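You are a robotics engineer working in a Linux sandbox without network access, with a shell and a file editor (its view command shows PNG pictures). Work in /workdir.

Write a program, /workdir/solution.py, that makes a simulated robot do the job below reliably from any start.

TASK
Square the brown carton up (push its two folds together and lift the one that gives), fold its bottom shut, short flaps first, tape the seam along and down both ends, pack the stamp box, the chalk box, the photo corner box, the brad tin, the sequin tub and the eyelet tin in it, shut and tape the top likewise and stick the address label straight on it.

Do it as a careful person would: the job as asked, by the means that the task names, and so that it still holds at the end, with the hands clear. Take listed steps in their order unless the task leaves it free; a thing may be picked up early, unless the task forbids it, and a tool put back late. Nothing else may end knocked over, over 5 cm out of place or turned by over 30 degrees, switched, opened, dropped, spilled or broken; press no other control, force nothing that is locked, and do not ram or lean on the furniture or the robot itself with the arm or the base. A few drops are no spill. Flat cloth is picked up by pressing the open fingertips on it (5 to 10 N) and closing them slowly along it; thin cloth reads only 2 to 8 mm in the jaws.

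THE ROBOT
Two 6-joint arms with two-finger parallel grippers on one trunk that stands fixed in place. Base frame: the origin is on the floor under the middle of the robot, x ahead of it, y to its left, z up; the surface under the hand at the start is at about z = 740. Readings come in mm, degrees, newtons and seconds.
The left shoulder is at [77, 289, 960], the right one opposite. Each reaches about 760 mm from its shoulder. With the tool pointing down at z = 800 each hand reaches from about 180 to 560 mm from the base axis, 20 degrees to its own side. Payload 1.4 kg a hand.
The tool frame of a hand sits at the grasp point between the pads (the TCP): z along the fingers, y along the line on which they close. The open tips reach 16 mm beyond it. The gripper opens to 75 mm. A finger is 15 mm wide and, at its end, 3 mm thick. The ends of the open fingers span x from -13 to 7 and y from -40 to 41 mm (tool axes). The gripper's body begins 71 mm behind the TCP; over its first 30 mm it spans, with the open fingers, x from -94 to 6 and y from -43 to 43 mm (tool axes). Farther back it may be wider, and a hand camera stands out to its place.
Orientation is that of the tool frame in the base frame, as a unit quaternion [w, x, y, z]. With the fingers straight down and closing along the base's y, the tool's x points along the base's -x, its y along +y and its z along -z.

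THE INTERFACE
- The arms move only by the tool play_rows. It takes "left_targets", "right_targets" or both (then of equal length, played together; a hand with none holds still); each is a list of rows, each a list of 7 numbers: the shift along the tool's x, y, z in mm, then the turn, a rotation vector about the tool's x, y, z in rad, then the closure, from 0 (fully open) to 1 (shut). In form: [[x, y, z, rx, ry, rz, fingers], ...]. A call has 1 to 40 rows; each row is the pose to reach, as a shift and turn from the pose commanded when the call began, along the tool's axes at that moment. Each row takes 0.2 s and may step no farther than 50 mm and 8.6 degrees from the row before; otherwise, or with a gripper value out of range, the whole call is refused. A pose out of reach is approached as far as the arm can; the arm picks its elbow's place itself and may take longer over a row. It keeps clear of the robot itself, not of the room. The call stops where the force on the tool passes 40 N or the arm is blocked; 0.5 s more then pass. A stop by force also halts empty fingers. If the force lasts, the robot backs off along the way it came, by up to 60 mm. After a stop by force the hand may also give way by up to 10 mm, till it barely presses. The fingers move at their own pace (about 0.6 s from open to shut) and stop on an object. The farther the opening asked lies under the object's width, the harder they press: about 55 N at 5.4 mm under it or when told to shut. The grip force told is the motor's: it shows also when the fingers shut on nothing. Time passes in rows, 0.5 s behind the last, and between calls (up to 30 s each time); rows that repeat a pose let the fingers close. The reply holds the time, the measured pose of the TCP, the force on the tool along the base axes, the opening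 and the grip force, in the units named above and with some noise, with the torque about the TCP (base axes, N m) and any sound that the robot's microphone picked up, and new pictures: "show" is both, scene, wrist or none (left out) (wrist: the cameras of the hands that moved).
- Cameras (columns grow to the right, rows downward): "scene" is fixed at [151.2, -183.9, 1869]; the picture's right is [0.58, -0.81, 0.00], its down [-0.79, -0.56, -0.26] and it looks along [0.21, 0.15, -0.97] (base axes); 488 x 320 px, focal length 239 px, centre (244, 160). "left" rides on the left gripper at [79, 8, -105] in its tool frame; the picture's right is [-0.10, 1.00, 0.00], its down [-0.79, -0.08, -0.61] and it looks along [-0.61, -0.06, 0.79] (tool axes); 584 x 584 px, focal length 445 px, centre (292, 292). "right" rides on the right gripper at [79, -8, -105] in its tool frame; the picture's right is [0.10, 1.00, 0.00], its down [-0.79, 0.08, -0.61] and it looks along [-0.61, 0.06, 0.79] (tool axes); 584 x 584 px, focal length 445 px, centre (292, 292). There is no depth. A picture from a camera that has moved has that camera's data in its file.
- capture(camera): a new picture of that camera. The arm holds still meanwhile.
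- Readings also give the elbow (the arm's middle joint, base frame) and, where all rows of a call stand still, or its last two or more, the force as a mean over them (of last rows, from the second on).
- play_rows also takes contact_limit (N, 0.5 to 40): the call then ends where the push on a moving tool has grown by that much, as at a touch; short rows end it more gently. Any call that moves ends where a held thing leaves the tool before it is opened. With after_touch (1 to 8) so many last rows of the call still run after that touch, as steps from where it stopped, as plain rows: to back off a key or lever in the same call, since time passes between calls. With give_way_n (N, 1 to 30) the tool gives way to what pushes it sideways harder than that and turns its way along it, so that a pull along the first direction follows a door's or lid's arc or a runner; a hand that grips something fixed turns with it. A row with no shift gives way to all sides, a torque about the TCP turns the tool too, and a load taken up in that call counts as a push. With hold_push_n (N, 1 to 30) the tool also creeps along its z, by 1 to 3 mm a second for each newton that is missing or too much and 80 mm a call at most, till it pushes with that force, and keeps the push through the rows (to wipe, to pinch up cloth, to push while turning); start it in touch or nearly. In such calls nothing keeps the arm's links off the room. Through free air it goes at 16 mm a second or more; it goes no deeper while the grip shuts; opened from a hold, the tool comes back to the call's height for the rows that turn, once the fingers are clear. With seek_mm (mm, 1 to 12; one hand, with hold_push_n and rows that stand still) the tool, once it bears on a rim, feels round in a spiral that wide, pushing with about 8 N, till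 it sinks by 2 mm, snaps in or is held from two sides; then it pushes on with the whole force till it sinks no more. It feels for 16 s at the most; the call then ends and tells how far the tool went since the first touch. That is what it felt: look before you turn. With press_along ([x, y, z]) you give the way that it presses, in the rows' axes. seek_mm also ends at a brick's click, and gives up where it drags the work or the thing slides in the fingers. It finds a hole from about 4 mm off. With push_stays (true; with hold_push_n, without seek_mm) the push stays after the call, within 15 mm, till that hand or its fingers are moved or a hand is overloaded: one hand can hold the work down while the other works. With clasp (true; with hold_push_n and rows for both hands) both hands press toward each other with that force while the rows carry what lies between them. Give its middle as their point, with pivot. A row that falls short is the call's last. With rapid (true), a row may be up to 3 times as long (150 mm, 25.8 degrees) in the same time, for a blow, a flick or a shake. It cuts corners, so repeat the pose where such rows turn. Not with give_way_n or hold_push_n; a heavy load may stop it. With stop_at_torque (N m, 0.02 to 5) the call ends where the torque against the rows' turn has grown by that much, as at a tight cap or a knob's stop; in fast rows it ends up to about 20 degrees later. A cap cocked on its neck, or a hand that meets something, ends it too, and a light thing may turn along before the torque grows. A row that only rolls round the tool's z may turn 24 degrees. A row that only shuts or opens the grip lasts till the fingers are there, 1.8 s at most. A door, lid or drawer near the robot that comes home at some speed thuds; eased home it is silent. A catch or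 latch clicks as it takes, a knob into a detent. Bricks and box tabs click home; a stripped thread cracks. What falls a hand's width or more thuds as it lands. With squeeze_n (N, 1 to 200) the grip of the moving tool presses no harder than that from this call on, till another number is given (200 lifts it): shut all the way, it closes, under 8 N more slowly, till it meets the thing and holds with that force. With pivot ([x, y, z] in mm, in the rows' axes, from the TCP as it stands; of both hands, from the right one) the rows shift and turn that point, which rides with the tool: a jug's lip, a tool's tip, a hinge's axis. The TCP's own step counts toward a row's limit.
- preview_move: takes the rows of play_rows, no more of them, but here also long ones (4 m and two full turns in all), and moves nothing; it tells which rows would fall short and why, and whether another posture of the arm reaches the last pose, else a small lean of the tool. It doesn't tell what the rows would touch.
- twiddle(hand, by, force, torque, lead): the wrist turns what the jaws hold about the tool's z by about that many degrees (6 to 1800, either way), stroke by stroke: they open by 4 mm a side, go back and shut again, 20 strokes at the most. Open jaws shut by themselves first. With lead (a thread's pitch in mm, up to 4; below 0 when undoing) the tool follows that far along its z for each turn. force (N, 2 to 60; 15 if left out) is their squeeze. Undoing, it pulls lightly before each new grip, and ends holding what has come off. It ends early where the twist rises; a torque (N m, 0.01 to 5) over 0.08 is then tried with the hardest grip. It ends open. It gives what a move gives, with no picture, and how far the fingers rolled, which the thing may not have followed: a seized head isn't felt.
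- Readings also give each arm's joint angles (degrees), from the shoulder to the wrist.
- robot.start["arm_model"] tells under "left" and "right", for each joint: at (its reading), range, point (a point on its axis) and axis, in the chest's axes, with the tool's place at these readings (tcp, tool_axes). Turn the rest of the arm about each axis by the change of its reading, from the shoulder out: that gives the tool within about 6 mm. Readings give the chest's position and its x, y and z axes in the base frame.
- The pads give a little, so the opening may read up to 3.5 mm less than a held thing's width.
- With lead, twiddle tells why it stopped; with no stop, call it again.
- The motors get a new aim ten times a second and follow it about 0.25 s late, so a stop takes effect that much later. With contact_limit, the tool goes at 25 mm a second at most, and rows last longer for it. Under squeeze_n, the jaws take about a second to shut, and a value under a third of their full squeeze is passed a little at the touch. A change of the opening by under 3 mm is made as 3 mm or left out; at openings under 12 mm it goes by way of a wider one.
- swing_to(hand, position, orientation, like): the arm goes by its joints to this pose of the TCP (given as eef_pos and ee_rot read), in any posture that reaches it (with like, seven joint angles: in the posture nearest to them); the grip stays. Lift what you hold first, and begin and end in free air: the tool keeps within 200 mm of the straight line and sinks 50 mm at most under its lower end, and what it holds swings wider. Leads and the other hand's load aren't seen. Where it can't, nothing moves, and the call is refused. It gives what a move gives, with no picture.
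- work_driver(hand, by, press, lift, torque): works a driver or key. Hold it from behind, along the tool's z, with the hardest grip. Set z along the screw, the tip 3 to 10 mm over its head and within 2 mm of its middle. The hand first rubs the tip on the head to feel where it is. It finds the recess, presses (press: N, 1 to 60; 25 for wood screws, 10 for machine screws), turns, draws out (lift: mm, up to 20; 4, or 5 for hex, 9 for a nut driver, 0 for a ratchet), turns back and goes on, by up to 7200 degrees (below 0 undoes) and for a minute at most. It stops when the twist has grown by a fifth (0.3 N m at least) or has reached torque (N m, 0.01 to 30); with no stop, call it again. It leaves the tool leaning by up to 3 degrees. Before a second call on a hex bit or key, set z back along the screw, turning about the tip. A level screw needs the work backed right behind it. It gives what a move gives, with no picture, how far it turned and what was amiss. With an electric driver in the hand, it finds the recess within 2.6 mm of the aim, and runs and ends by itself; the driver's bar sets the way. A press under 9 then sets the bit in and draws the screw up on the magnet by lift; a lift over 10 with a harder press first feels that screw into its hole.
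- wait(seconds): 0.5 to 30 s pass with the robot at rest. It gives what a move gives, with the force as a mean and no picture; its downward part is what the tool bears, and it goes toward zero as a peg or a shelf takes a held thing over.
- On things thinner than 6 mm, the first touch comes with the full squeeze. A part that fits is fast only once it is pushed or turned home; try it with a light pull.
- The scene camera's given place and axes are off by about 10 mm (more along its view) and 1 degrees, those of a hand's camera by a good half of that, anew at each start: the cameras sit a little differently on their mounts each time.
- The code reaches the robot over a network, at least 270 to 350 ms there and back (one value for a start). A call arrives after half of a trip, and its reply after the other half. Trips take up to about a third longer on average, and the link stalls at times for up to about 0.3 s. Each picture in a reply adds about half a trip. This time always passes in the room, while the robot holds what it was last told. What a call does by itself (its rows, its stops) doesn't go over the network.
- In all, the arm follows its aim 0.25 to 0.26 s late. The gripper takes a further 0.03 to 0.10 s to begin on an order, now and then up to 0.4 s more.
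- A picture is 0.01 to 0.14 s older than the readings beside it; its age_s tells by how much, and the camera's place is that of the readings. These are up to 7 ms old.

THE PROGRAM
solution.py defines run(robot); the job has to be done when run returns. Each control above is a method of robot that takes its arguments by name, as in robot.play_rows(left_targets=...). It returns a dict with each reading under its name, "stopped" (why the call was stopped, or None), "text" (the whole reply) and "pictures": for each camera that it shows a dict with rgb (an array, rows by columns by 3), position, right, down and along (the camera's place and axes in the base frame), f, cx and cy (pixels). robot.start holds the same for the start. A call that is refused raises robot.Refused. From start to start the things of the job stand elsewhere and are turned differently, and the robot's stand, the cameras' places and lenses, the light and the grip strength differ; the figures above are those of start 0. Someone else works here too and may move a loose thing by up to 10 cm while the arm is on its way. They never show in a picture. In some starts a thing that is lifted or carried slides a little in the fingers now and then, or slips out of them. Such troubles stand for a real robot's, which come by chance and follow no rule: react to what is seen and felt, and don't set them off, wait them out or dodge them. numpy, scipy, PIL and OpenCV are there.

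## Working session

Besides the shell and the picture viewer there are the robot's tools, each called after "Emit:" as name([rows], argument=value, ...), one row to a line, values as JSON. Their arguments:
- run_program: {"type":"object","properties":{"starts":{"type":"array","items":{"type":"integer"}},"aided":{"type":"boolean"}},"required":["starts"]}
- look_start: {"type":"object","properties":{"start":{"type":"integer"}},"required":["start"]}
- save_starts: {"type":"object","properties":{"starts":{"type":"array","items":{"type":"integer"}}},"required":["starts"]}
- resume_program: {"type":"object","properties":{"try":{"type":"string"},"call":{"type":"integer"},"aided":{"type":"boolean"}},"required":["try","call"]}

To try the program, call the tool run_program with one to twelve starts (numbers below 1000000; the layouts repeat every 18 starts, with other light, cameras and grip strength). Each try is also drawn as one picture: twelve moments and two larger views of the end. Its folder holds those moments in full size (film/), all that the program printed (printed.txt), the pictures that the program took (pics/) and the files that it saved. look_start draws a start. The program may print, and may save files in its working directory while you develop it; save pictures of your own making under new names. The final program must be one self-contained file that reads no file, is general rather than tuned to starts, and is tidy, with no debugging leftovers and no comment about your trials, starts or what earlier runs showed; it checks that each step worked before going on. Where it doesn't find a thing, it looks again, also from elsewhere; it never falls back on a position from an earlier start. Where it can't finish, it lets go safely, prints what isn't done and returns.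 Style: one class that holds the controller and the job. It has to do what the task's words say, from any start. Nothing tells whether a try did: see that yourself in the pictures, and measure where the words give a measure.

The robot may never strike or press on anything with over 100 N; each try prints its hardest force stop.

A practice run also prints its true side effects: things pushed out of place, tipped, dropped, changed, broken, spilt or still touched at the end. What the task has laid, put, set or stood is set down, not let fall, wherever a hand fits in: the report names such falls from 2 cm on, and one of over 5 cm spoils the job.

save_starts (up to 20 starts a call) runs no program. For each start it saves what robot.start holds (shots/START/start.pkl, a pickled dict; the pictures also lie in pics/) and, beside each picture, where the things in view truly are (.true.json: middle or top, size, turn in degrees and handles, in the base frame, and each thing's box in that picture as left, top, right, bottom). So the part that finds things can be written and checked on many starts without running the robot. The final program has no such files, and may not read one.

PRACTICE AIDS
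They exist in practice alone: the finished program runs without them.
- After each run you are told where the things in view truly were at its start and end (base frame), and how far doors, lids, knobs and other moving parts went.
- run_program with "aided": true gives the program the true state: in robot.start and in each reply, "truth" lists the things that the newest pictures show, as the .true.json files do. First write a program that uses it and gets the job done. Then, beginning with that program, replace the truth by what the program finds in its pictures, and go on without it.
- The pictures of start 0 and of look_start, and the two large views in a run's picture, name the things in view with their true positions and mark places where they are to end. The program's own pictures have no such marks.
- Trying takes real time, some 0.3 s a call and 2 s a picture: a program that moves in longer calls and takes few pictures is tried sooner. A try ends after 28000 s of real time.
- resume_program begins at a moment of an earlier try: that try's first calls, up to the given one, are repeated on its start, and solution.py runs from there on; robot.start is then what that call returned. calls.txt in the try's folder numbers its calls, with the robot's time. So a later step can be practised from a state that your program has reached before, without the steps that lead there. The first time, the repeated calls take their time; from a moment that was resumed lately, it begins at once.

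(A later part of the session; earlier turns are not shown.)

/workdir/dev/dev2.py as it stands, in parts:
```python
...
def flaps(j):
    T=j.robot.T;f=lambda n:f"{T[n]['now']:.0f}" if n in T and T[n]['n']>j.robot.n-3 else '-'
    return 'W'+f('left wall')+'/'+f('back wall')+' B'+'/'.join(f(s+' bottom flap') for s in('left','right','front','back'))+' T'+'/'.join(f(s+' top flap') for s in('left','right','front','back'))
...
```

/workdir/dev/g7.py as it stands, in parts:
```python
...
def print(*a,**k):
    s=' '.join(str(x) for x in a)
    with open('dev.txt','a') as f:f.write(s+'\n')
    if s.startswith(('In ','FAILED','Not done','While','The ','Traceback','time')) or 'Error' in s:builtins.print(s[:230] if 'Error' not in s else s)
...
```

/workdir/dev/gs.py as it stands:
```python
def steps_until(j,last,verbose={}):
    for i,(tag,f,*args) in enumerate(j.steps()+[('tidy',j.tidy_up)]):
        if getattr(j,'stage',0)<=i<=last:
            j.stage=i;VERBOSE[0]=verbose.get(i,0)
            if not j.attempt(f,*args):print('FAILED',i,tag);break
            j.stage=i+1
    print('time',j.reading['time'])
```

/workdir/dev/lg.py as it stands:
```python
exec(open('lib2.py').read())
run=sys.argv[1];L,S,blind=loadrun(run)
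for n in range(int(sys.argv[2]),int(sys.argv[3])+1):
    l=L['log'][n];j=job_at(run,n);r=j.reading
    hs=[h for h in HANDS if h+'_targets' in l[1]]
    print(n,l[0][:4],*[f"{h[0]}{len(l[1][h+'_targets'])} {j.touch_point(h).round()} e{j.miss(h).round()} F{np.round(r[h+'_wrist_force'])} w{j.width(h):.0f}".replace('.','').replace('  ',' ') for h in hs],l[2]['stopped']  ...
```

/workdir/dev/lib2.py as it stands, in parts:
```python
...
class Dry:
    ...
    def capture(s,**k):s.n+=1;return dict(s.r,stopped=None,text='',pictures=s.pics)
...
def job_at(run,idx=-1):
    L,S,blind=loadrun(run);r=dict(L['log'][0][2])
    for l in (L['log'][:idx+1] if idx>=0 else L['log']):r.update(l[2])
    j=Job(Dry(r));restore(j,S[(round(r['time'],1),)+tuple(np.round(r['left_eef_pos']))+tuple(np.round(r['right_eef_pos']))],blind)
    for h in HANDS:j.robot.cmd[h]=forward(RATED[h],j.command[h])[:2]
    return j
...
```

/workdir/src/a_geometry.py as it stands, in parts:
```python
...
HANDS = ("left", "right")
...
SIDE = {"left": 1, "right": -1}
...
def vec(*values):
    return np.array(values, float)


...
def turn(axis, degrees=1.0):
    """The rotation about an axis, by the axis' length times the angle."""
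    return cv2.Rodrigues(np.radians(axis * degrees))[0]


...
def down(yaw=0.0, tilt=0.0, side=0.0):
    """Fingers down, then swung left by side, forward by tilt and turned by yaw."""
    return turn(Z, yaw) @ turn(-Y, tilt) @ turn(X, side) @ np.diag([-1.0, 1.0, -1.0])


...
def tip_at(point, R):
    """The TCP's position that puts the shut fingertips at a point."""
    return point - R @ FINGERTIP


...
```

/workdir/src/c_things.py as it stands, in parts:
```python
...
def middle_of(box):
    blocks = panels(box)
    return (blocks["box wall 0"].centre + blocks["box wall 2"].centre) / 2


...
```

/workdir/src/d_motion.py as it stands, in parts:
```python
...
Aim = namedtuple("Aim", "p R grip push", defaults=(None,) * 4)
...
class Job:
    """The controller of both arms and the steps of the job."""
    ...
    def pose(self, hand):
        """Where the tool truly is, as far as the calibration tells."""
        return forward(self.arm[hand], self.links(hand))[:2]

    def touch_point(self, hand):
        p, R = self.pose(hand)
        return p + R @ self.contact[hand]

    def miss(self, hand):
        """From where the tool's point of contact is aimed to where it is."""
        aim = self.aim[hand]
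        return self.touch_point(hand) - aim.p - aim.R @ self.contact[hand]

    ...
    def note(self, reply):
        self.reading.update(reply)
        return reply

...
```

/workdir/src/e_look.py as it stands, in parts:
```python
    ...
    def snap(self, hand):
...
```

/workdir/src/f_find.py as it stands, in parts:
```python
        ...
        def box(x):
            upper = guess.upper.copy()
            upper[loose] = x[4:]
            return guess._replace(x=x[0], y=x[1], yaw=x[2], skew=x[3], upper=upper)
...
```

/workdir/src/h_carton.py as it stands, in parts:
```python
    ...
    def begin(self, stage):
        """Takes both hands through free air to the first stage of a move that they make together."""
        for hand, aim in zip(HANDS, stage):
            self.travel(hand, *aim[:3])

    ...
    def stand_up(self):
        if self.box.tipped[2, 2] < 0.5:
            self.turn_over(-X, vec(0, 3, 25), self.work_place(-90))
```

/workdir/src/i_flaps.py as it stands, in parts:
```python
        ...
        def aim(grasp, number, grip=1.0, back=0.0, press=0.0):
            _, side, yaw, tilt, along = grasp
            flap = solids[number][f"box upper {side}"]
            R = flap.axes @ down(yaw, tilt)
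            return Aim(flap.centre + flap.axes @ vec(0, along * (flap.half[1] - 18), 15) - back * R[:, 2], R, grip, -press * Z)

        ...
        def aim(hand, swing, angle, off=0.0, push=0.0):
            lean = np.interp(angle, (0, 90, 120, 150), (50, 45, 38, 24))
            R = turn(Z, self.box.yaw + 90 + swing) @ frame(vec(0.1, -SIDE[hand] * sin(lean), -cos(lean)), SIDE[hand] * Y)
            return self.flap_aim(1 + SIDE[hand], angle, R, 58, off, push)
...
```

```bash
cd /workdir/dev; sed -n 78,103p ../runs/116_start5/dev.txt | cut -c1-200; echo; sed -n 84,103p ../runs/116_start9/dev.txt | cut -c1-200; echo; sed -n 6,30p ../runs/116_start3/dev.txt | cut -c1-200; echo; sed -n 8,34p ../runs/116_start1/dev.txt | cut -c1-200
```

```text
    295 (124, -34) [120.  -1. -33.] [ 0. -6. -2.] [6. 1. 0.]
  TEXT 296 heard: rip
    296 (124, -44) [120.  -2. -43.] [ 0. -4. -3.] [4. 1. 0.]
    297 (124, -45) [121.  -3. -45.] [ 0. -2. -3.] [ 5. -1. -1.]
    298 (124, -45) [121.  -0. -46.] [ 0. -1. -2.] [16. -7. -5.]
    299 (124, -45) [121.   1. -45.] [ 0. -2. -2.] [15. -5. -4.]
  TEXT 300 heard: snap
    300 (124, -45) [121.  -0. -44.] [ 0. -2. -2.] [15. -6. -5.]
  [311] box [396.   8.  30.  88.] [90. 90. 90. 90.] q0.98 err[-0.3  1.8 -1. ] 0.8 W88/92 B93/90/90/90 T1/-/-/-
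  bare 0
tape_seam 251-315
  [327] box [396.  13.  -1.  88.] [90. 90. 90. 90.] q0.98 err[-2.1  2.4  5. ] 89.0 W88/92 B92/-/90/90 T1/-/0/1
  [339] box [385.   8.  -2.  88.] [90. 90. 90. 90.] q0.99 err[-0.9 -1.3  0. ] 0.1 W-/92 B-/90/90/90 T1/0/0/1
turn_upright 315-339
  [350] box [391.   7. -60.  92.] [0. 0. 0. 0.] q0.98 err[-1.5  0.3  0. ] -0.2 W88/92 B-/90/-/- T1/0/0/0
turn_for_packing 339-350
In pack, the stamp box is not between the fingers.
  [365] box [391.   9. -60.  91.] [0. 0. 0. 0.] q0.98 err[-2.3  3.3  0. ] -0.2 W88/92 B-/90/90/- T1/0/0/0
In pack, the fingers do not get round the stamp box.
  [381] box [393.   7. -60.  92.] [0. 0. 0. 0.] q0.98  W-/- B-/-/-/- T-/-/-/-
In pack, the fingers do not get round the stamp box.
  [397] box [391.   9. -60.  92.] [0. 0. 0. 0.] q0.98  W-/- B-/-/-/- T-/-/-/-
In pack, the fingers do not get round the stamp box.
pack['stamp box'] 350-407
FAILED 15 packing the stamp box
time 1134.7

  bare 0
tape_seam 234-298
  [310] box [384.  12.   1.  89.] [90. 90. 90. 90.] q0.98 err[-1.2  1.2  4.1] 89.8 W88/92 B93/90/90/90 T1/0/1/0
  [322] box [381.  12.  -2.  86.] [90. 90. 90. 90.] q0.98 err[-0.6  0.2  0. ] -1.6 W88/92 B91/90/90/90 T1/0/1/0
turn_upright 298-322
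  [333] box [387.  10. -60.  92.] [0. 0. 0. 0.] q0.98 err[-0.5  0.7  0. ] -0.8 W88/92 B-/90/90/90 T1/0/1/-0
turn_for_packing 322-333
pack['stamp box'] 333-348
pack['chalk box'] 348-361
pack['photo corner box'] 361-374
In pack, the fingers do not get round the brad tin.
  [387] box [390.  12. -59.  92.] [0. 0. 0. 0.] q0.97 err[-0.1  1.5  0. ] -0.1 W88/92 B-/-/90/90 T1/0/1/-1
In pack, the fingers do not get round the brad tin.
  [401] box [389.  11. -59.  92.] [0. 0. 0. 0.] q0.98 err[-0.5  1.   0. ] 0.0 W88/92 B-/-/90/90 T1/0/1/-1
In pack, the fingers do not get round the brad tin.
  [415] box [390.  11. -59.  91.] [0. 0. 0. 0.] q0.98 err[0.1 1.4 0. ] 0.2 W88/92 B-/-/90/90 T1/0/1/-1
In pack, the fingers do not get round the brad tin.
pack['brad tin'] 374-425
FAILED 18 packing the brad tin
time 1233.2

  [85] box [401.  14. -89.   2.] [0. 0. 0. 0.] q0.99 err[-0.9 -0.9  0. ] -0.2 W2/178 B0/-/0/0 T0/-/-/0
  [94] box [403.  60. -89.   2.] [0. 0. 0. 0.] q0.99 err[-1.1 -0.5  0. ] -0.2 W2/178 B0/-/0/0 T0/-/-/0
  crack -3
  [106] box [403.  42. -89.   2.] [0. 0. 0. 0.] q0.99 err[-1.  -0.6  0. ] -0.3 W2/178 B0/-/0/0 T0/-/-/0
  crack 2
  [118] box [409.  53. -90.  26.] [0. 0. 0. 0.] q0.99 err[-1.7 -1.   0. ] -0.5 W25/155 B0/0/1/0 T0/-/-/0
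  [133] box [406.  12. -92.  89.] [0. 0. 0. 0.] q0.98 err[-2.6 -2.8  0. ] 0.1 W88/92 B0/0/-/0 T-/-/-/0
square_up 64-133
    fit n2 wide0 q0.80 [364.8  65.7 -89.6  88. ] [0. 0. 0. 0.]
    fit n2 wide1 q0.81 [364.6  70.4 -93.3  99.1] [0. 0. 0. 0.]
    fit n4 wide0 q0.81 [359.4  63.8 -91.3  87.6] [0. 0. 0. 0.]
    fit n4 wide1 q0.79 [360.   62.5 -90.7  91.8] [0. 0. 0. 0.]
    fit n6 wide0 q0.82 [373.3  73.  -92.   91.8] [0. 0. 0. 0.]
    fit n6 wide1 q0.80 [380.1  68.6 -89.5  96.5] [0. 0. 0. 0.]
In stand_up, the carton is not as it should be.
    fit n2 wide0 q0.83 [363.2  67.1 -91.3  90.3] [0. 0. 0. 0.]
  [162] box [410.  58. -92.  85.] [0. 0. 0. 0.] q0.98 err[-0.2  0.4  0. ] -0.8 W86/94 B0/0/-/0 T-/-/-/0
    fit n2 wide0 q0.81 [364.2  99.8 -91.6  86. ] [0. 0. 0. 0.]
    fit n2 wide1 q0.81 [382.4  92.5 -29.7 109.6] [0. 0. 0. 0.]
    fit n4 wide0 q0.83 [362.8  99.7 -92.4  82.1] [0. 0. 0. 0.]
    fit n4 wide1 q0.81 [390.7  82.6  -5.6  93.6] [0. 0. 0. 0.]
    fit n6 wide0 q0.83 [368.9 101.7 -89.6  87.1] [0. 0. 0. 0.]
    fit n6 wide1 q0.79 [379.5  99.6 -90.7  85.7] [0. 0. 0. 0.]
In stand_up, the carton is not as it should be.
    fit n2 wide0 q0.83 [364.1 134.2 -92.4  85.9] [0. 0. 0. 0.]

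  crack -3
  [96] box [402.  28. -90.   2.] [0. 0. 0. 0.] q0.99 err[-0.4 -1.   0. ] -0.7 W2/178 B0/-/0/0 T0/-/0/0
  [105] box [401.  65. -90.   3.] [0. 0. 0. 0.] q0.99 err[ 0.5 -0.3  0. ] -0.5 W2/178 B0/-/0/0 T0/-/0/0
  crack 2
  [117] box [403.  79. -92.  25.] [0. 0. 0. 0.] q0.99 err[-0.4 -1.4  0. ] -0.2 W25/155 B0/0/0/0 T0/-/-/0
  [132] box [402.  10. -94.  89.] [0. 0. 0. 0.] q0.98 err[ 0.4 -2.7  0. ] 0.1 W89/91 B0/0/-/0 T-/-/-/0
square_up 45-132
    fit n2 wide0 q0.73 [368.8  45.6 -98.   94.6] [0. 0. 0. 0.]
    fit n2 wide1 q0.75 [ 363.8   38.8 -112.9   65.4] [0. 0. 0. 0.]
    fit n4 wide0 q0.74 [368.9  25.9 -93.3  96.8] [0. 0. 0. 0.]
    fit n4 wide1 q0.76 [361.1  32.2 -89.7 115.8] [0. 0. 0. 0.]
    fit n6 wide0 q0.77 [372.8  42.5 -89.6 108.6] [0. 0. 0. 0.]
    fit n6 wide1 q0.76 [373.9  45.3 -90.  106. ] [0. 0. 0. 0.]
In stand_up, the carton is not as it should be.
    fit n2 wide0 q0.79 [368.1  58.4 -95.2  91.5] [0. 0. 0. 0.]
  [161] box [412.  25. -95.  62.] [0. 0. 0. 0.] q0.98 err[ 5.2 -4.   0. ] 0.2 W61/119 B0/0/-/0 T-/-/-/0
    fit n2 wide0 q0.83 [366.7  71.6 -94.2  74.5] [0. 0. 0. 0.]
    fit n2 wide1 q0.83 [393.1  74.3 -25.2 102.8] [0. 0. 0. 0.]
    fit n4 wide0 q0.80 [371.4  55.3 -93.4  87.2] [0. 0. 0. 0.]
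    fit n4 wide1 q0.80 [371.7  52.5 -92.8  89.5] [0. 0. 0. 0.]
    fit n6 wide0 q0.81 [375.3  58.5 -92.1  91.3] [0. 0. 0. 0.]
    fit n6 wide1 q0.80 [377.1  57.7 -90.1  88.1] [0. 0. 0. 0.]
In stand_up, the carton is not as it should be.
    fit n2 wide0 q0.81 [356.   82.1 -96.7  57.8] [0. 0. 0. 0.]
  [190] box [412.  56. -94.  79.] [0. 0. 0. 0.] q0.98 err[-0.4 -0.9  0. ] -0.9 W79/101 B0/0/-/0 T-/-/-/0
  [202] box [388.   7. -95.  95.] [0. 0. 0. 0.] q0.98 err[-0.5 -2.9 -1. ] 0.4 W95/- B0/0/0/0 T-/-0/-/-
stand_up 132-202
```

```bash
cd /workdir/dev; python3 lg.py 116_start3 133 148; python3 lg.py 116_start3 162 172; echo; python3 lg.py 116_start1 132 143; echo; python3 lg.py 116_start4 1 1 >/dev/null; grep -n "stand_up" ../runs/116_start{4,7,8,9,5,2}/dev.txt
```

```text
133 capt 
134 play l20 [387 154 829] e[ 1 -1 1] F[-1 1 6] w0 
135 play r25 [ 376 -129 828] e[-0 -0 -0] F[ 1 -1 6] w0 
136 play l4 [387 137 828] e[2 2 0] F[-2 4 6] w0 r4 [ 382 -107 833] e[4 2 5] F[-4 -4 4] w0 
137 play l4 [385 127 830] e[ 0 -1 2] F[-3 9 2] w0 r4 [381 -97 836] e[4 5 8] F[ -4 -11  5] w0 
138 play l27 [389 103 917] e[ -6 -24  8] F[-11 -1 -1] w0 r27 [395 -78 919] e[-0 25 10] F[-12  0 -1] w0 
139 play l2 [390 102 912] e[ -5 -25 10] F[ 0 -0 3] w0 r2 [393 -78 913] e[-2 25 11] F[-0 1 4] w0 
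140 play l5 [394 124 908] e[ -1 -10  6] F[ 2 -3 4] w0 r5 [ 393 -105 903] e[-2 5 1] F[-1 2 2] w0 
141 play l2 [393 138 910] e[ -2 -10  8] F[ 0 -3 5] w0 r2 [ 394 -123 898] e[-1 1 -4] F[5 1 1] w0 
142 play l19 [ 254 166 1056] e[-0 2 1] F[ 3 -1 5] w75 
143 play r21 [ 263 -138 1059] e[-0 -1 -1] F[4 2 3] w75 
144 capt 
145 capt 
146 play l16 [ 229  60 1097] e[-2 -1 0] F[-5 2 -6] w75 
147 play r18 [ 218 -48 1100] e[-1 -0 -2] F[2 3 6] w75 
148 capt 
162 capt 
163 play l22 [387 200 828] e[-3 -0 -0] F[ 2 -1 6] w0 
164 play r20 [379 -83 827] e[ 0 -0 0] F[ 3 -1 7] w0 
165 play l4 [388 182 826] e[-1 1 -1] F[-0 3 5] w0 r4 [386 -59 834] e[5 4 6] F[-2 -5 4] w0 
166 play l4 [387 173 827] e[-1 -1 -1] F[-0 9 6] w0 r4 [386 -50 836] e[4 6 9] F[ -3 -11  4] w0 
167 play l27 [394 101 915] e[ -1 -26  6] F[-12  0 -2] w0 r27 [393 -76 918] e[-2 27 9] F[-12  0 -1] w0 
168 play l2 [395 100 910] e[ -0 -27  8] F[-0 -1 3] w0 r2 [393 -77 913] e[-2 26 11] F[-1 1 4] w0 
169 play l5 [397 121 905] e[ 2 -13  3] F[ 0 -3 4] w0 r5 [ 394 -104 902] e[-1 6 0] F[3 1 2] w0 
170 play l2 [396 134 909] e[ 1 -14  7] F[ 2 -3 6] w0 r2 [ 394 -122 899] e[-1 2 -3] F[5 1 1] w0 
171 play l26 [ 272 150 1067] e[ 1 1 -0] F[ 3 -2 4] w75 
172 play r17 [ 254 -139 1056] e[-0 -0 0] F[2 1 2] w75 

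132 capt 
133 play l25 [382 154 828] e[-5 1 -0] F[0 2 3] w0 
134 play r32 [ 371 -130 832] e[0 0 0] F[-6 -4 2] w0 
135 play l4 [394 132 832] e[ 8 -2 4] F[-3 2 6] w0 r4 [ 368 -111 824] e[-1 -1 -4] F[-4 -4 5] w0 
136 play l4 [393 122 834] e[ 8 -5 6] F[-2 9 4] w0 r4 [ 369 -101 830] e[-0 2 2] F[ -5 -12  6] w0 
137 play l27 [399 100 915] e[ 4 -27  6] F[-10 -1 -1] w0 r27 [391 -76 909] e[-4 27 0] F[-13  1 -0] w0 
138 play l2 [398 101 908] e[ 3 -26  6] F[ 1 -2 4] w0 r2 [387 -76 903] e[-8 27 1] F[2 1 3] w0 
139 play l5 [397 130 898] e[ 2 -4 -4] F[-4 -1 2] w0 r5 [ 389 -104 894] e[-6 6 -8] F[-2 1 1] w0 
140 play l2 [397 149 896] e[ 2 1 -6] F[-6 -0 0] w0 r2 [ 389 -123 893] e[-6 1 -9] F[0 1 1] w0 
141 play l18 [ 255 159 1054] e[-1 1 -2] F[ 4 -2 3] w75 
142 play r21 [ 263 -136 1068] e[-1 -4 0] F[3 3 4] w75 
143 capt 

../runs/116_start4/dev.txt:14:stand_up 120-132
../runs/116_start7/dev.txt:18:stand_up 154-166
../runs/116_start8/dev.txt:16:stand_up 133-145
../runs/116_start9/dev.txt:16:stand_up 133-145
../runs/116_start5/dev.txt:17:stand_up 142-154
../runs/116_start2/dev.txt:11:stand_up 101-113
```

```bash
cd /workdir/dev; for x in "4 123 127" "7 157 161" "8 136 140" "9 136 140" "5 145 149" "2 104 108" "1 193 197"; do set -- $x; echo "start $1"; python3 lg.py 116_start$1 $2 $3 | sed -n 1,4p; done; ls ../runs/116_start3 ../runs/116_start3/film; grep -n "TEXT 13[5-9]" ../runs/116_start{1,3}/dev.txt
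```

```text
start 4
123 play l4 [399 132 834] e[ 6 -1 6] F[-3 3 4] w0 r4 [ 392 -108 830] e[4 2 2] F[-3 -4 4] w0 
124 play l4 [397 123 836] e[ 4 -3 8] F[-2 9 3] w0 r4 [391 -99 832] e[3 5 4] F[ -5 -10  4] w0 
125 play l27 [399 124 905] e[ 4 -3 -4] F[-12  5 -2] w0 r27 [ 395 -100 902] e[ 0 3 -7] F[-11 -6 -2] w0 
126 play l2 [397 125 899] e[ 2 -2 -3] F[-0 6 3] w0 r2 [ 393 -100 900] e[-2 3 -2] F[ 1 -6 5] w0 
start 7
157 play l4 [398 131 831] e[ 5 -0 3] F[-4 3 6] w0 r4 [ 395 -110 838] e[ 8 2 10] F[-2 -3 4] w0 
158 play l4 [399 122 833] e[ 6 -2 5] F[-3 10 3] w0 r4 [ 395 -101 841] e[ 8 4 13] F[ -4 -10  4] w0 
159 play l27 [400 124 900] e[ 5 -3 -9] F[-7 6 -1] w0 r27 [ 401 -100 910] e[6 3 1] F[-10 -7 -2] w0 
160 play l2 [398 123 893] e[ 3 -4 -9] F[1 5 2] w0 r2 [399 -99 904] e[4 4 2] F[-0 -5 3] w0 
start 8
136 play l4 [393 133 836] e[ 7 -0 8] F[-3 4 4] w0 r4 [ 397 -108 835] e[8 3 7] F[-3 -4 4] w0 
137 play l4 [391 123 839] e[ 5 -3 11] F[-5 10 3] w0 r4 [ 396 -100 835] e[7 4 7] F[ -5 -10  6] w0 
138 play l27 [397 124 910] e[ 2 -3 1] F[-12  5 -1] w0 r27 [399 -99 908] e[ 4 4 -1] F[-11 -6 -2] w0 
139 play l2 [400 123 906] e[ 5 -4 4] F[1 5 5] w0 r2 [397 -99 904] e[2 4 2] F[ 2 -5 2] w0 
start 9
136 play l4 [392 135 831] e[4 2 3] F[-3 4 6] w0 r4 [ 383 -109 833] e[5 2 5] F[-3 -4 4] w0 
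137 play l4 [389 125 833] e[ 2 -1 5] F[-2 9 6] w0 r4 [384 -99 838] e[ 5 5 10] F[ -4 -11  1] w0 
138 play l27 [400 125 895] e[ 5 -2 -14] F[-11  4 -2] w0 r27 [393 -98 911] e[-2 5 2] F[-12 -6 -2] w0 
139 play l2 [399 125 894] e[ 4 -2 -8] F[1 5 4] w0 r2 [392 -99 905] e[-3 4 3] F[ 0 -6 3] w0 
start 5
145 play l4 [387 137 830] e[3 1 2] F[-3 3 6] w0 r4 [ 378 -103 835] e[3 4 7] F[-0 -3 -1] w0 
146 play l4 [386 129 832] e[ 3 -1 4] F[-4 10 6] w0 r4 [375 -94 837] e[-0 6 9] F[-3 -9 4] w0 
147 play l27 [396 126 903] e[ 1 -1 -6] F[-13  4 -2] w0 r27 [394 -98 908] e[-1 5 -1] F[-12 -6 -1] w0 
148 play l2 [396 126 899] e[ 1 -1 -3] F[0 4 4] w0 r2 [392 -98 903] e[-3 5 1] F[ 0 -5 3] w0 
start 2
104 play l4 [387 130 833] e[ 4 -3 5] F[-3 2 6] w0 r4 [ 364 -111 827] e[-1 -1 -1] F[-3 -3 0] w0 
105 play l4 [386 120 835] e[ 4 -6 7] F[-3 10 5] w0 r4 [ 365 -102 831] e[-1 1 3] F[ -4 -10 -1] w0 
106 play l27 [400 123 903] e[ 5 -4 -6] F[-11  6 -2] w0 r27 [ 392 -100 913] e[-3 3 4] F[-6 -6 -1] w0 
107 play l2 [396 123 898] e[ 1 -4 -4] F[-1 6 2] w0 r2 [ 391 -101 906] e[-4 2 4] F[ 1 -5 4] w0 
start 1
193 play l4 [388 179 821] e[-7 -0 -5] F[-0 3 5] w0 r4 [384 -62 834] e[6 2 7] F[-4 -4 3] w0 
194 play l4 [387 171 824] e[-7 -2 -3] F[2 9 5] w0 r4 [385 -52 839] e[ 7 4 12] F[ -4 -11  4] w0 
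195 play l27 [397 122 902] e[ 2 -5 -7] F[-10  4 -1] w0 r27 [ 395 -101 905] e[-0 2 -4] F[-12 -5 -2] w0 
196 play l2 [396 121 899] e[ 1 -6 -3] F[-0 5 4] w0 r2 [ 394 -101 902] e[-1 2 0] F[ 0 -5 4] w0 
../runs/116_start3:
calls.txt
dev.txt
film
film.png
log.pkl
pics
printed.txt
solution.py
states2.pkl

../runs/116_start3/film:
00_0s.png
01_34s.png
02_67s.png
03_107s.png
04_136s.png
05_174s.png
06_225s.png
07_287s.png
08_358s.png
09_485s.png
10_608s.png
11_726s.png
```

```bash
cd /workdir/dev; cat mk2.sh; cat pv.py; cat > g8.py <<'E'
def tr(j,tag):
    j.note(j.robot.capture(camera='scene'));T=j.robot.T
    print(tag,j.robot.n,*[f"{h[0]}{j.touch_point(h).round()}e{j.miss(h).round()}" for h in HANDS],flaps(j),{k:(np.round(v) if k=='centre' else v) for k,v in T['carton'].items() if k in('centre','yaw','tilt')})
def experiment(j):
    _b=Job.both
    def both(j,*st,**k):
        if len(st)<5:_b(j,*st,**k);return tr(j,'b')
        for s in st:_b(j,s,**k);tr(j,'arc');j.snap('left')
    Job.both=both
    j.stand_up()
E
./mk2.sh gs.py g8.py
```

```text
#!/bin/bash
cd /workdir/dev; cat ../src/[a-y]_*.py dev2.py "$@" > /workdir/solution.py; python3 -m py_compile /workdir/solution.py
exec(open('lib2.py').read())
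# usage: pv.py run n1 n2 ... : hand views at calls
run=sys.argv[1];L,S,blind=loadrun(run);want=[int(a) for a in sys.argv[2:]]
print([n for n,*_ in L['views']])
show([rich(v).rgb for n,v,st,T in L['views'] if n in want],min(3,len(want)) if len(want)!=4 else 2,.75 if len(want)<5 else .6)
```

Emit:
resume_program(try="116_start3", call=133, aided=true)

```text
start 3: the program ran to its end; ended at 444 s after 45 calls; force stops 0; side effects: none; picture: runs/117_start3/film.png
truly, at the start (base frame, mm): brown carton middle [294.0, 114.0, 743.0], turned -80.0 degrees; stamp box middle [389.0, -346.0, 755.0], turned -177.0 degrees; brown carton inside top [250.0, 106.0, 825.0], turned -80.0 degrees; chalk box middle [588.0, -211.0, 751.0], turned -75.0 degrees; photo corner box middle [292.0, -281.0, 757.0], turned -161.0 degrees; brad tin middle [242.0, -440.0, 752.0], turned 110.0 degrees; sequin tub middle [332.0, -457.0, 759.0], turned 123.0 degrees; eyelet tin middle [638.0, 382.0, 755.0], turned 112.0 degrees; address label middle [489.0, -401.0, 815.0], turned -88.0 degrees; brown carton back wall middle [321.0, -44.0, 753.0], turned to 178.0 degrees (shut 90.0, open 0.0); brown carton back bottom flap middle [231.0, -59.0, 753.0], turned to 0.0 degrees (shut 90.0, open 0.0); brown carton front bottom flap middle [204.0, 98.0, 743.0], turned to 0.0 degrees (shut 90.0, open 0.0); brown carton left wall middle [289.0, 144.0, 750.0], turned to 2.0 degrees (shut 90.0, open 0.0); brown carton left bottom flap middle [203.0, 129.0, 750.0], turned to 0.0 degrees (shut 90.0, open 0.0); brown carton right wall middle [327.0, -74.0, 746.0], turned to 2.0 degrees (shut 90.0, open 0.0); brown carton back top flap middle [411.0, -28.0, 753.0], turned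 to 0.0 degrees (shut 90.0, open 0.0)
truly, at the end (base frame, mm): brown carton middle [413.0, 64.0, 743.0], turned -91.0 degrees; stamp box middle [389.0, -346.0, 755.0], turned -177.0 degrees; photo corner box middle [292.0, -281.0, 757.0], turned -161.0 degrees; brad tin middle [242.0, -440.0, 752.0], turned 110.0 degrees; sequin tub middle [332.0, -457.0, 759.0], turned 123.0 degrees; eyelet tin middle [638.0, 382.0, 755.0], turned 112.0 degrees; address label middle [489.0, -401.0, 815.0], turned -88.0 degrees; brown carton back bottom flap middle [321.0, -2.0, 892.0], turned to 0.1 degrees (shut 90.0, open 0.0); brown carton back wall middle [412.0, -3.0, 892.0], turned to 115.1 degrees (shut 90.0, open 0.0); brown carton left bottom flap middle [326.0, 143.0, 818.0], turned to 0.0 degrees (shut 90.0, open 0.0); brown carton left wall middle [414.0, 142.0, 818.0], turned to 64.9 degrees (shut 90.0, open 0.0); brown carton back top flap middle [503.0, -4.0, 892.0], turned to 0.0 degrees (shut 90.0, open 0.0); brown carton right bottom flap middle [323.0, -80.0, 817.0], turned to 0.1 degrees (shut 90.0, open 0.0); brown carton right wall middle [411.0, -81.0, 817.0], turned to 64.9 degrees (shut 90.0, open 0.0); brown carton left top flap middle [501.0, 140.0, 818.0], turned to 1.2 degrees (shut 90.0, open 0.0); brown carton right top flap middle [498.0, -82.0, 817.0], turned to 0.1 degrees (shut 90.0, open 0.0)
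truly, parts that move: brown carton back wall turns from 90 (shut) to 0 (open) degrees: 178 at the start, 45 to 178 on the way, 115.1 at the end; brown carton back bottom flap turns from 90 (shut) to 0 (open) degrees: 0 at the start, 0 to 0.1 on the way, 0.1 at the end; brown carton front bottom flap turns from 90 (shut) to 0 (open) degrees: 0 at the start, 0 to 0.9 on the way, 0.7 at the end; brown carton left wall turns from 90 (shut) to 0 (open) degrees: 2 at the start, 2 to 135 on the way, 64.9 at the end; brown carton left bottom flap turns from 90 (shut) to 0 (open) degrees: 0 at the start, 0 to 0 on the way, 0 at the end; brown carton right wall turns from 90 (shut) to 0 (open) degrees: 2 at the start, 2 to 135 on the way, 64.9 at the end; brown carton back top flap turns from 90 (shut) to 0 (open) degrees: 0 at the start, 0 to 0 on the way, 0 at the end; brown carton left top flap turns from 90 (shut) to 0 (open) degrees: 0 at the start, 0 to 3.1 on the way, 1.2 at the end
[390. 126. 833.]e[ 5. -2.  5.] r[382. -98. 834.]e[4. 4. 6.] W88/92 B0/0/1/0 T1/0/-/0 {'centre': array([410.,  16., 743.]), 'yaw': -91.0, 'tilt': 0}
arc 8 l[390. 120. 863.]e[ 5. -9. 10.] r[385. -96. 861.]e[7. 6. 8.] W65/115 B0/0/1/0 T1/0/-/0 {'centre': array([411.,  43., 759.]), 'yaw': -91.0, 'tilt': 8}
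arc 11 l[380. 102. 913.]e[ -2. -26.  23.] r[375. -79. 902.]e[-2. 23. 12.] W57/123 B0/0/1/0 T1/0/0/0 {'centre': array([409.,  57., 775.]), 'yaw': -92.0, 'tilt': 17}
arc 14 l[372. 100. 935.]e[ -9. -27.  15.] r[377. -75. 937.]e[-0. 28. 18.] W76/104 B0/0/1/0 T1/0/0/0 {'centre': array([413.,  64., 743.]), 'yaw': -91.0, 'tilt': 0}
arc 17 l[375. 101. 953.]e[ -6. -27.  15.] r[380. -75. 951.]e[ 0. 28. 13.] W76/104 B0/0/1/0 T1/0/0/0 {'centre': array([413.,  64., 743.]), 'yaw': -91.0, 'tilt': 0}
arc 20 l[377. 101. 957.]e[ -5. -26.  13.] r[384. -77. 953.]e[ 1. 26.  9.] W76/104 B0/0/1/0 T1/0/-/0 {'centre': array([413.,  64., 743.]), 'yaw': -91.0, 'tilt': 0}
arc 23 l[387. 100. 951.]e[ -1. -27.  12.] r[391. -77. 944.]e[ 3. 26.  5.] W76/104 B0/0/1/0 T1/0/-/0 {'centre': array([413.,  64., 743.]), 'yaw': -91.0, 'tilt': 0}
arc 26 l[393. 101. 916.]e[ -2. -26.   7.] r[399. -78. 911.]e[ 4. 25.  2.] W76/104 B0/0/-/0 T1/0/-/0 {'centre': array([413.,  64., 743.]), 'yaw': -91.0, 'tilt': 0}
b 29 l[394. 100. 911.]e[ -1. -27.   9.] r[396. -78. 906.]e[ 1. 25.  4.] W76/104 B0/0/1/0 T1/0/-/0 {'centre': array([413.,  65., 743.]), 'yaw': -91.0, 'tilt': 0}
b 31 l[394. 130. 901.]e[-1. -4. -1.] r[ 398. -103.  897.]e[ 3.  7. -5.] W66/114 B0/0/1/0 T1/0/-/0 {'centre': array([413.,  64., 743.]), 'yaw': -91.0, 'tilt': 0}
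b 33 l[394. 148. 898.]e[-1. -0. -4.] r[ 398. -122.  893.]e[ 3.  2. -9.] W65/115 B0/0/1/0 T1/0/-/0 {'centre': array([413.,  64., 743.]), 'yaw': -91.0, 'tilt': 0}
    fit n2 wide0 q0.80 [362.6  57.6 -90.9 100.3] [0. 0. 0. 0.]
    fit n2 wide1 q0.78 [361.9  54.2 -89.9 103.2] [0. 0. 0. 0.]
    fit n4 wide0 q0.80 [360.7  36.3 -86.2 111.7] [0. 0. 0. 0.]
    fit n4 wide1 q0.80 [361.3  35.  -85.1 112.2] [0. 0. 0. 0.]
    fit n6 wide0 q0.78 [381.3  46.6 -91.6 108.2] [0. 0. 0. 0.]
    fit n6 wide1 q0.78 [381.3  47.1 -91.9 106.7] [0. 0. 0. 0.]
Traceback (most recent call last):
  File "solution.py", line 2135, in run
  File "solution.py", line 2187, in experiment
  File "solution.py", line 1524, in stand_up
  File "solution.py", line 1520, in turn_over
  File "solution.py", line 2149, in inspect
  File "solution.py", line 1128, in inspect
<run_path>.Trouble: the carton is not as it should be
```

```bash
cd /workdir/dev; head -5 ../runs/117_start3/dev.txt | cut -c1-200; ls ../runs/117_start3/pics | head -30; python3 - <<'E'
exec(open('lib2.py').read())
for run,n in (('116_start3',137),('116_start1',136),('116_start4',124),('116_start7',158),('116_start8',137),('116_start9',137),('116_start5',146),('116_start2',105),('116_start1',194)):
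    j=job_at(run,n)
    print(run,*[f"{h[0]} z{j.pose(h)[1][:,2].round(2)*100} x{j.pose(h)[1][:,0].round(2)*100} aimx{j.aim[h].R[:,0].round(2)*100}" for h in HANDS])
E
grep -B1 -h "^stand_up" ../runs/11[46]_start*/dev.txt | grep box | cut -c1-130
```

```text
167_right.json
167_right.png
172_scene.json
172_scene.png
174_scene.json
174_scene.png
176_scene.json
176_scene.png
177_left.json
177_left.png
179_scene.json
179_scene.png
180_left.json
180_left.png
182_scene.json
182_scene.png
183_left.json
183_left.png
185_scene.json
185_scene.png
186_left.json
186_left.png
188_scene.json
188_scene.png
189_left.json
189_left.png
191_scene.json
191_scene.png
192_left.json
192_left.png
116_start3 l z[ 73. -62. -30.] x[-37.   1. -93.] aimx[-37.   1. -93.] r z[ 73.  59. -36.] x[-45.   2. -89.] aimx[-47.   2. -88.]
116_start1 l z[ 70. -64. -32.] x[-40.   2. -92.] aimx[-42.   3. -91.] r z[ 71.  55. -44.] x[-56.   5. -83.] aimx[-56.   4. -83.]
116_start4 l z[ 70. -62. -35.] x[-45.   0. -89.] aimx[-47.   1. -88.] r z[ 73.  58. -37.] x[-46.   2. -89.] aimx[-47.   1. -88.]
116_start7 l z[ 70. -62. -36.] x[-45.   0. -89.] aimx[-47.   1. -88.] r z[ 72.  58. -38.] x[-48.   3. -88.] aimx[-51.   2. -86.]
116_start8 l z[ 72. -60. -35.] x[-44.  -1. -90.] aimx[-47.  -1. -88.] r z[ 73.  60. -32.] x[-41.   1. -91.] aimx[-42.  -1. -91.]
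116_start9 l z[ 71. -63. -32.] x[-41.   1. -91.] aimx[-42.   2. -91.] r z[ 72.  58. -39.] x[-49.   3. -87.] aimx[-51.   2. -86.]
116_start5 l z[ 71. -62. -32.] x[-41.   1. -91.] aimx[-42.   1. -91.] r z[ 75.  58. -31.] x[-40.   3. -92.] aimx[-42.   1. -91.]
116_start2 l z[ 68. -66. -32.] x[-40.   2. -91.] aimx[-42.   3. -91.] r z[ 71.  55. -45.] x[-56.   5. -83.] aimx[-56.   4. -83.]
116_start1 l z[ 68. -65. -35.] x[-44.   2. -90.] aimx[-42.   3. -91.] r z[ 74.  55. -38.] x[-49.   6. -87.] aimx[-51.   3. -86.]
  [102] box [386.  13. -91.  89.] [0. 0. 0. 0.] q0.95 err[-1.6 -0.8 -1. ] 0.3 W89/91 B0/0/1/0 T-/-/-/-
  [126] box [385.  15. -88.  88.] [0. 0. 0. 0.] q0.97 err[-1.   1.6 -1. ] 0.7 W88/92 B0/-0/0/0 T1/-/-/-
  [146] box [380.  13. -90.  89.] [0. 0. 0. 0.] q0.96 err[-3.   0.2 -1. ] 1.2 W90/- B0/0/0/0 T-/0/-/-
  [124] box [385.  14. -89.  88.] [0. 0. 0. 0.] q0.97 err[-0.5 -0.4  1. ] 0.2 W88/92 B0/0/0/0 T-/-/-/-
  [171] box [384.  12. -89.  88.] [0. 0. 0. 0.] q0.97 err[-0.6 -1.  -1. ] 0.2 W87/93 B0/0/0/0 T-/-/-/-
  [104] box [382.  10. -91.  93.] [0. 0. 0. 0.] q0.95 err[-0.9 -2.  -1. ] -0.3 W92/88 B0/0/1/0 T-/-/-/-
  [202] box [388.   7. -95.  95.] [0. 0. 0. 0.] q0.98 err[-0.5 -2.9 -1. ] 0.4 W95/- B0/0/0/0 T-/-0/-/-
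  [113] box [385.   9. -88.  87.] [0. 0. 0. 0.] q0.97 err[-1.  -3.2 -1. ] 1.3 W86/94 B0/0/0/0 T1/-/-/-
  [132] box [383.  12. -89.  88.] [0. 0. 0. 0.] q0.98 err[-1.7 -1.7  1. ] -0.3 W88/92 B0/0/0/0 T-/-/-/-
  [154] box [382.  14. -91.  92.] [0. 0. 0. 0.] q0.94 err[-0.7 -0.1 -1. ] 0.6 W91/89 B0/0/0/0 T-/-/-/-
  [166] box [383.  12. -91.  92.] [0. 0. 0. 0.] q0.97 err[-2.6 -1.5  1. ] -0.2 W92/- B0/0/0/0 T-/0/-/-
  [145] box [396.  13. -90.  89.] [0. 0. 0. 0.] q0.97 err[ 0.3  1.4 -1. ] -0.8 W89/- B0/0/0/0 T-/0/-/-
  [145] box [382.  11. -92.  92.] [0. 0. 0. 0.] q0.94 err[-2.1 -1.9 -1. ] 0.2 W92/88 B0/0/0/0 T-/-/-/-head: cannot open '../runs/117_start3/dev.txt' for reading: No such file or directory
```

```bash
cd /workdir; ls runs/117_start3; cat runs/117_start3/printed.txt | head -8 | cut -c1-220; python3 - <<'E'
import cv2,numpy as np
d='runs/117_start3/pics/'
a=[cv2.imread(d+f) for f in('177_left.png','180_left.png')]
s=[cv2.resize(cv2.imread(d+f)[60:220,150:350],(584,467),interpolation=cv2.INTER_CUBIC) for f in('174_scene.png','176_scene.png')]
cv2.imwrite('v/a.png',cv2.resize(np.vstack([np.hstack(a),np.hstack(s)]),None,fx=.85,fy=.85,interpolation=cv2.INTER_AREA))
E
```

```text
calls.txt
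film
film.png
log.pkl
pics
printed.txt
solution.py
states2.pkl
state 1.0 /workdir/runs/116_start3/states2.pkl
b 4 l[391. 135. 831.]e[ 5. -0.  3.] r[ 382. -107.  830.]e[5. 1. 2.] W88/92 B0/0/1/0 T1/0/-/0 {'centre': array([409.,  17., 743.]), 'yaw': -92.0, 'tilt': 0}
b 6 l[390. 126. 833.]e[ 5. -2.  5.] r[382. -98. 834.]e[4. 4. 6.] W88/92 B0/0/1/0 T1/0/-/0 {'centre': array([410.,  16., 743.]), 'yaw': -91.0, 'tilt': 0}
arc 8 l[390. 120. 863.]e[ 5. -9. 10.] r[385. -96. 861.]e[7. 6. 8.] W65/115 B0/0/1/0 T1/0/-/0 {'centre': array([411.,  43., 759.]), 'yaw': -91.0, 'tilt': 8}
arc 11 l[380. 102. 913.]e[ -2. -26.  23.] r[375. -79. 902.]e[-2. 23. 12.] W57/123 B0/0/1/0 T1/0/0/0 {'centre': array([409.,  57., 775.]), 'yaw': -92.0, 'tilt': 17}
arc 14 l[372. 100. 935.]e[ -9. -27.  15.] r[377. -75. 937.]e[-0. 28. 18.] W76/104 B0/0/1/0 T1/0/0/0 {'centre': array([413.,  64., 743.]), 'yaw': -91.0, 'tilt': 0}
arc 17 l[375. 101. 953.]e[ -6. -27.  15.] r[380. -75. 951.]e[ 0. 28. 13.] W76/104 B0/0/1/0 T1/0/0/0 {'centre': array([413.,  64., 743.]), 'yaw': -91.0, 'tilt': 0}
arc 20 l[377. 101. 957.]e[ -5. -26.  13.] r[384. -77. 953.]e[ 1. 26.  9.] W76/104 B0/0/1/0 T1/0/-/0 {'centre': array([413.,  64., 743.]), 'yaw': -91.0, 'tilt': 0}
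```

View /workdir/v/a.png

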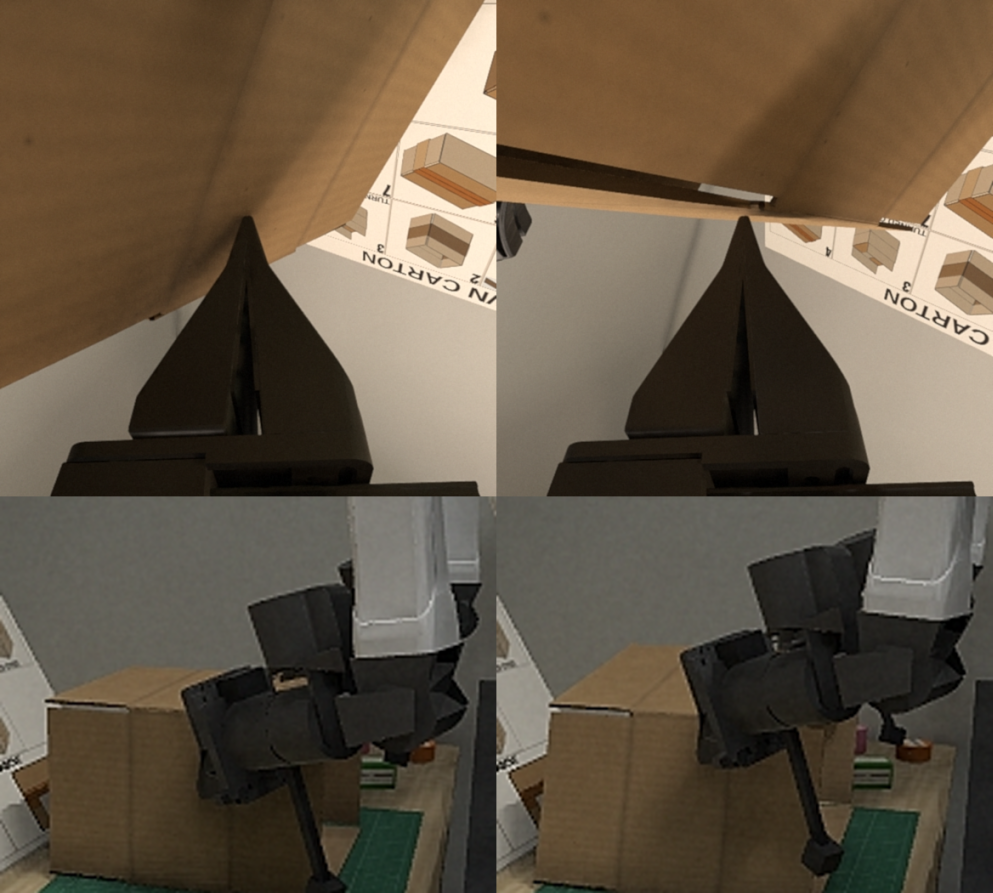

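```bash
cd /workdir/dev; cat > g8.py <<'E'
def tr(j,tag):
    j.note(j.robot.capture(camera='scene'));T=j.robot.T
    builtins.print(tag,*[f"{h[0]}{j.touch_point(h).round()}F{j.reading[h+'_wrist_force'][1]:.0f}" for h in HANDS],flaps(j)[:8],np.round(T['carton']['centre']),T['carton']['tilt'])
def experiment(j):
    def clasp(hand,up,out,push,d):
        R,side=turn(Z,j.box.yaw+90),SIDE[hand];axes=R@turn(Y,27-90)@turn(X,-36*side)@down()
        point=middle_of(j.box)+turn(Z,j.box.yaw)@j.box.tipped@vec(0,3,25)+side*(116+out)*R[:,1]+(up+side*d/2)*Z
        return Aim(tip_at(point,axes),axes,1.0,-side*push*R[:,1])
    st=lambda *a:[clasp(h,*a) for h in HANDS]
    j.begin(st(0,25,0,0))
    for F,d in ((3,0),(4,-10),(5.5,-10),(7,-10),(4,0),(5.5,0),(4,10)):
        j.both(st(0,7,0,d),speed=100,rest=2,exact=True);j.both(st(0,-1,F,d),speed=40);tr(j,f'F{F} d{d} on ')
        j.both(st(20,-1,F,d),speed=100,rest=3);tr(j,'     up ')
        j.both(st(0,-1,F,d),st(0,0,2,d),st(0,8,0,d),speed=50)
E
./mk2.sh gs.py g8.py
```

```text
(no output)
```

Emit:
resume_program(try="116_start3", call=133, aided=true)

```text
start 3: the program ran to its end; ended at 385 s after 5 calls; force stops 0; side effects: swap carton right is still touched; swap carton left is still touched; picture: runs/118_start3/film.png
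truly, at the start (base frame, mm): brown carton middle [294.0, 114.0, 743.0], turned -80.0 degrees; stamp box middle [389.0, -346.0, 755.0], turned -177.0 degrees; brown carton inside top [250.0, 106.0, 825.0], turned -80.0 degrees; chalk box middle [588.0, -211.0, 751.0], turned -75.0 degrees; photo corner box middle [292.0, -281.0, 757.0], turned -161.0 degrees; brad tin middle [242.0, -440.0, 752.0], turned 110.0 degrees; sequin tub middle [332.0, -457.0, 759.0], turned 123.0 degrees; eyelet tin middle [638.0, 382.0, 755.0], turned 112.0 degrees; address label middle [489.0, -401.0, 815.0], turned -88.0 degrees; brown carton back wall middle [321.0, -44.0, 753.0], turned to 178.0 degrees (shut 90.0, open 0.0); brown carton back bottom flap middle [231.0, -59.0, 753.0], turned to 0.0 degrees (shut 90.0, open 0.0); brown carton front bottom flap middle [204.0, 98.0, 743.0], turned to 0.0 degrees (shut 90.0, open 0.0); brown carton left wall middle [289.0, 144.0, 750.0], turned to 2.0 degrees (shut 90.0, open 0.0); brown carton left bottom flap middle [203.0, 129.0, 750.0], turned to 0.0 degrees (shut 90.0, open 0.0); brown carton right wall middle [327.0, -74.0, 746.0], turned to 2.0 degrees (shut 90.0, open 0.0); brown carton back top flap middle [411.0, -28.0, 753.0], turned to 0.0 degrees (shut 90.0, open 0.0)
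truly, at the end (base frame, mm): brown carton middle [410.0, 17.0, 743.0], turned -91.0 degrees; stamp box middle [389.0, -346.0, 755.0], turned -177.0 degrees; chalk box middle [484.0, -270.0, 751.0], turned -30.0 degrees; photo corner box middle [292.0, -281.0, 757.0], turned -161.0 degrees; brad tin middle [242.0, -440.0, 752.0], turned 110.0 degrees; sequin tub middle [332.0, -457.0, 759.0], turned 123.0 degrees; eyelet tin middle [638.0, 382.0, 755.0], turned 112.0 degrees; address label middle [489.0, -401.0, 815.0], turned -88.0 degrees; brown carton left wall middle [413.0, 126.0, 825.0], turned to 88.5 degrees (shut 90.0, open 0.0); brown carton right wall middle [407.0, -97.0, 825.0], turned to 88.5 degrees (shut 90.0, open 0.0); brown carton right bottom flap middle [320.0, -95.0, 825.0], turned to 0.1 degrees (shut 90.0, open 0.0); brown carton left bottom flap middle [325.0, 129.0, 825.0], turned to 0.0 degrees (shut 90.0, open 0.0); brown carton left top flap middle [500.0, 123.0, 825.0], turned to 1.2 degrees (shut 90.0, open 0.0); brown carton right top flap middle [494.0, -99.0, 825.0], turned to 0.1 degrees (shut 90.0, open 0.0); brown carton back wall middle [410.0, 13.0, 907.0], turned to 91.5 degrees (shut 90.0, open 0.0); brown carton back bottom flap middle [319.0, 15.0, 907.0], turned to 0.0 degrees (shut 90.0, open 0.0)
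truly, parts that move: brown carton back wall turns from 90 (shut) to 0 (open) degrees: 178 at the start, 91.5 to 178 on the way, 91.5 at the end; brown carton back bottom flap turns from 90 (shut) to 0 (open) degrees: 0 at the start, 0 to 0 on the way, 0 at the end; brown carton front bottom flap turns from 90 (shut) to 0 (open) degrees: 0 at the start, 0 to 0.8 on the way, 0.8 at the end; brown carton left wall turns from 90 (shut) to 0 (open) degrees: 2 at the start, 2 to 88.5 on the way, 88.5 at the end; brown carton left bottom flap turns from 90 (shut) to 0 (open) degrees: 0 at the start, 0 to 0 on the way, 0 at the end; brown carton right wall turns from 90 (shut) to 0 (open) degrees: 2 at the start, 2 to 88.5 on the way, 88.5 at the end; brown carton back top flap turns from 90 (shut) to 0 (open) degrees: 0 at the start, 0 to 0 on the way, 0 at the end; brown carton right bottom flap turns from 90 (shut) to 0 (open) degrees: 0.1 at the start, 0.1 to 0.1 on the way, 0.1 at the end
state 0.0 /workdir/runs/117_start3/states2.pkl
Traceback (most recent call last):
  File "solution.py", line 2135, in run
  File "solution.py", line 2189, in experiment
  File "solution.py", line 2180, in tr
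NameError: name 'builtins' is not defined. Did you forget to import 'builtins'?
```

```bash
cd /workdir/dev; sed -i 's/builtins.print/print/' g8.py; ./mk2.sh gs.py g8.py
```

```text
(no output)
```

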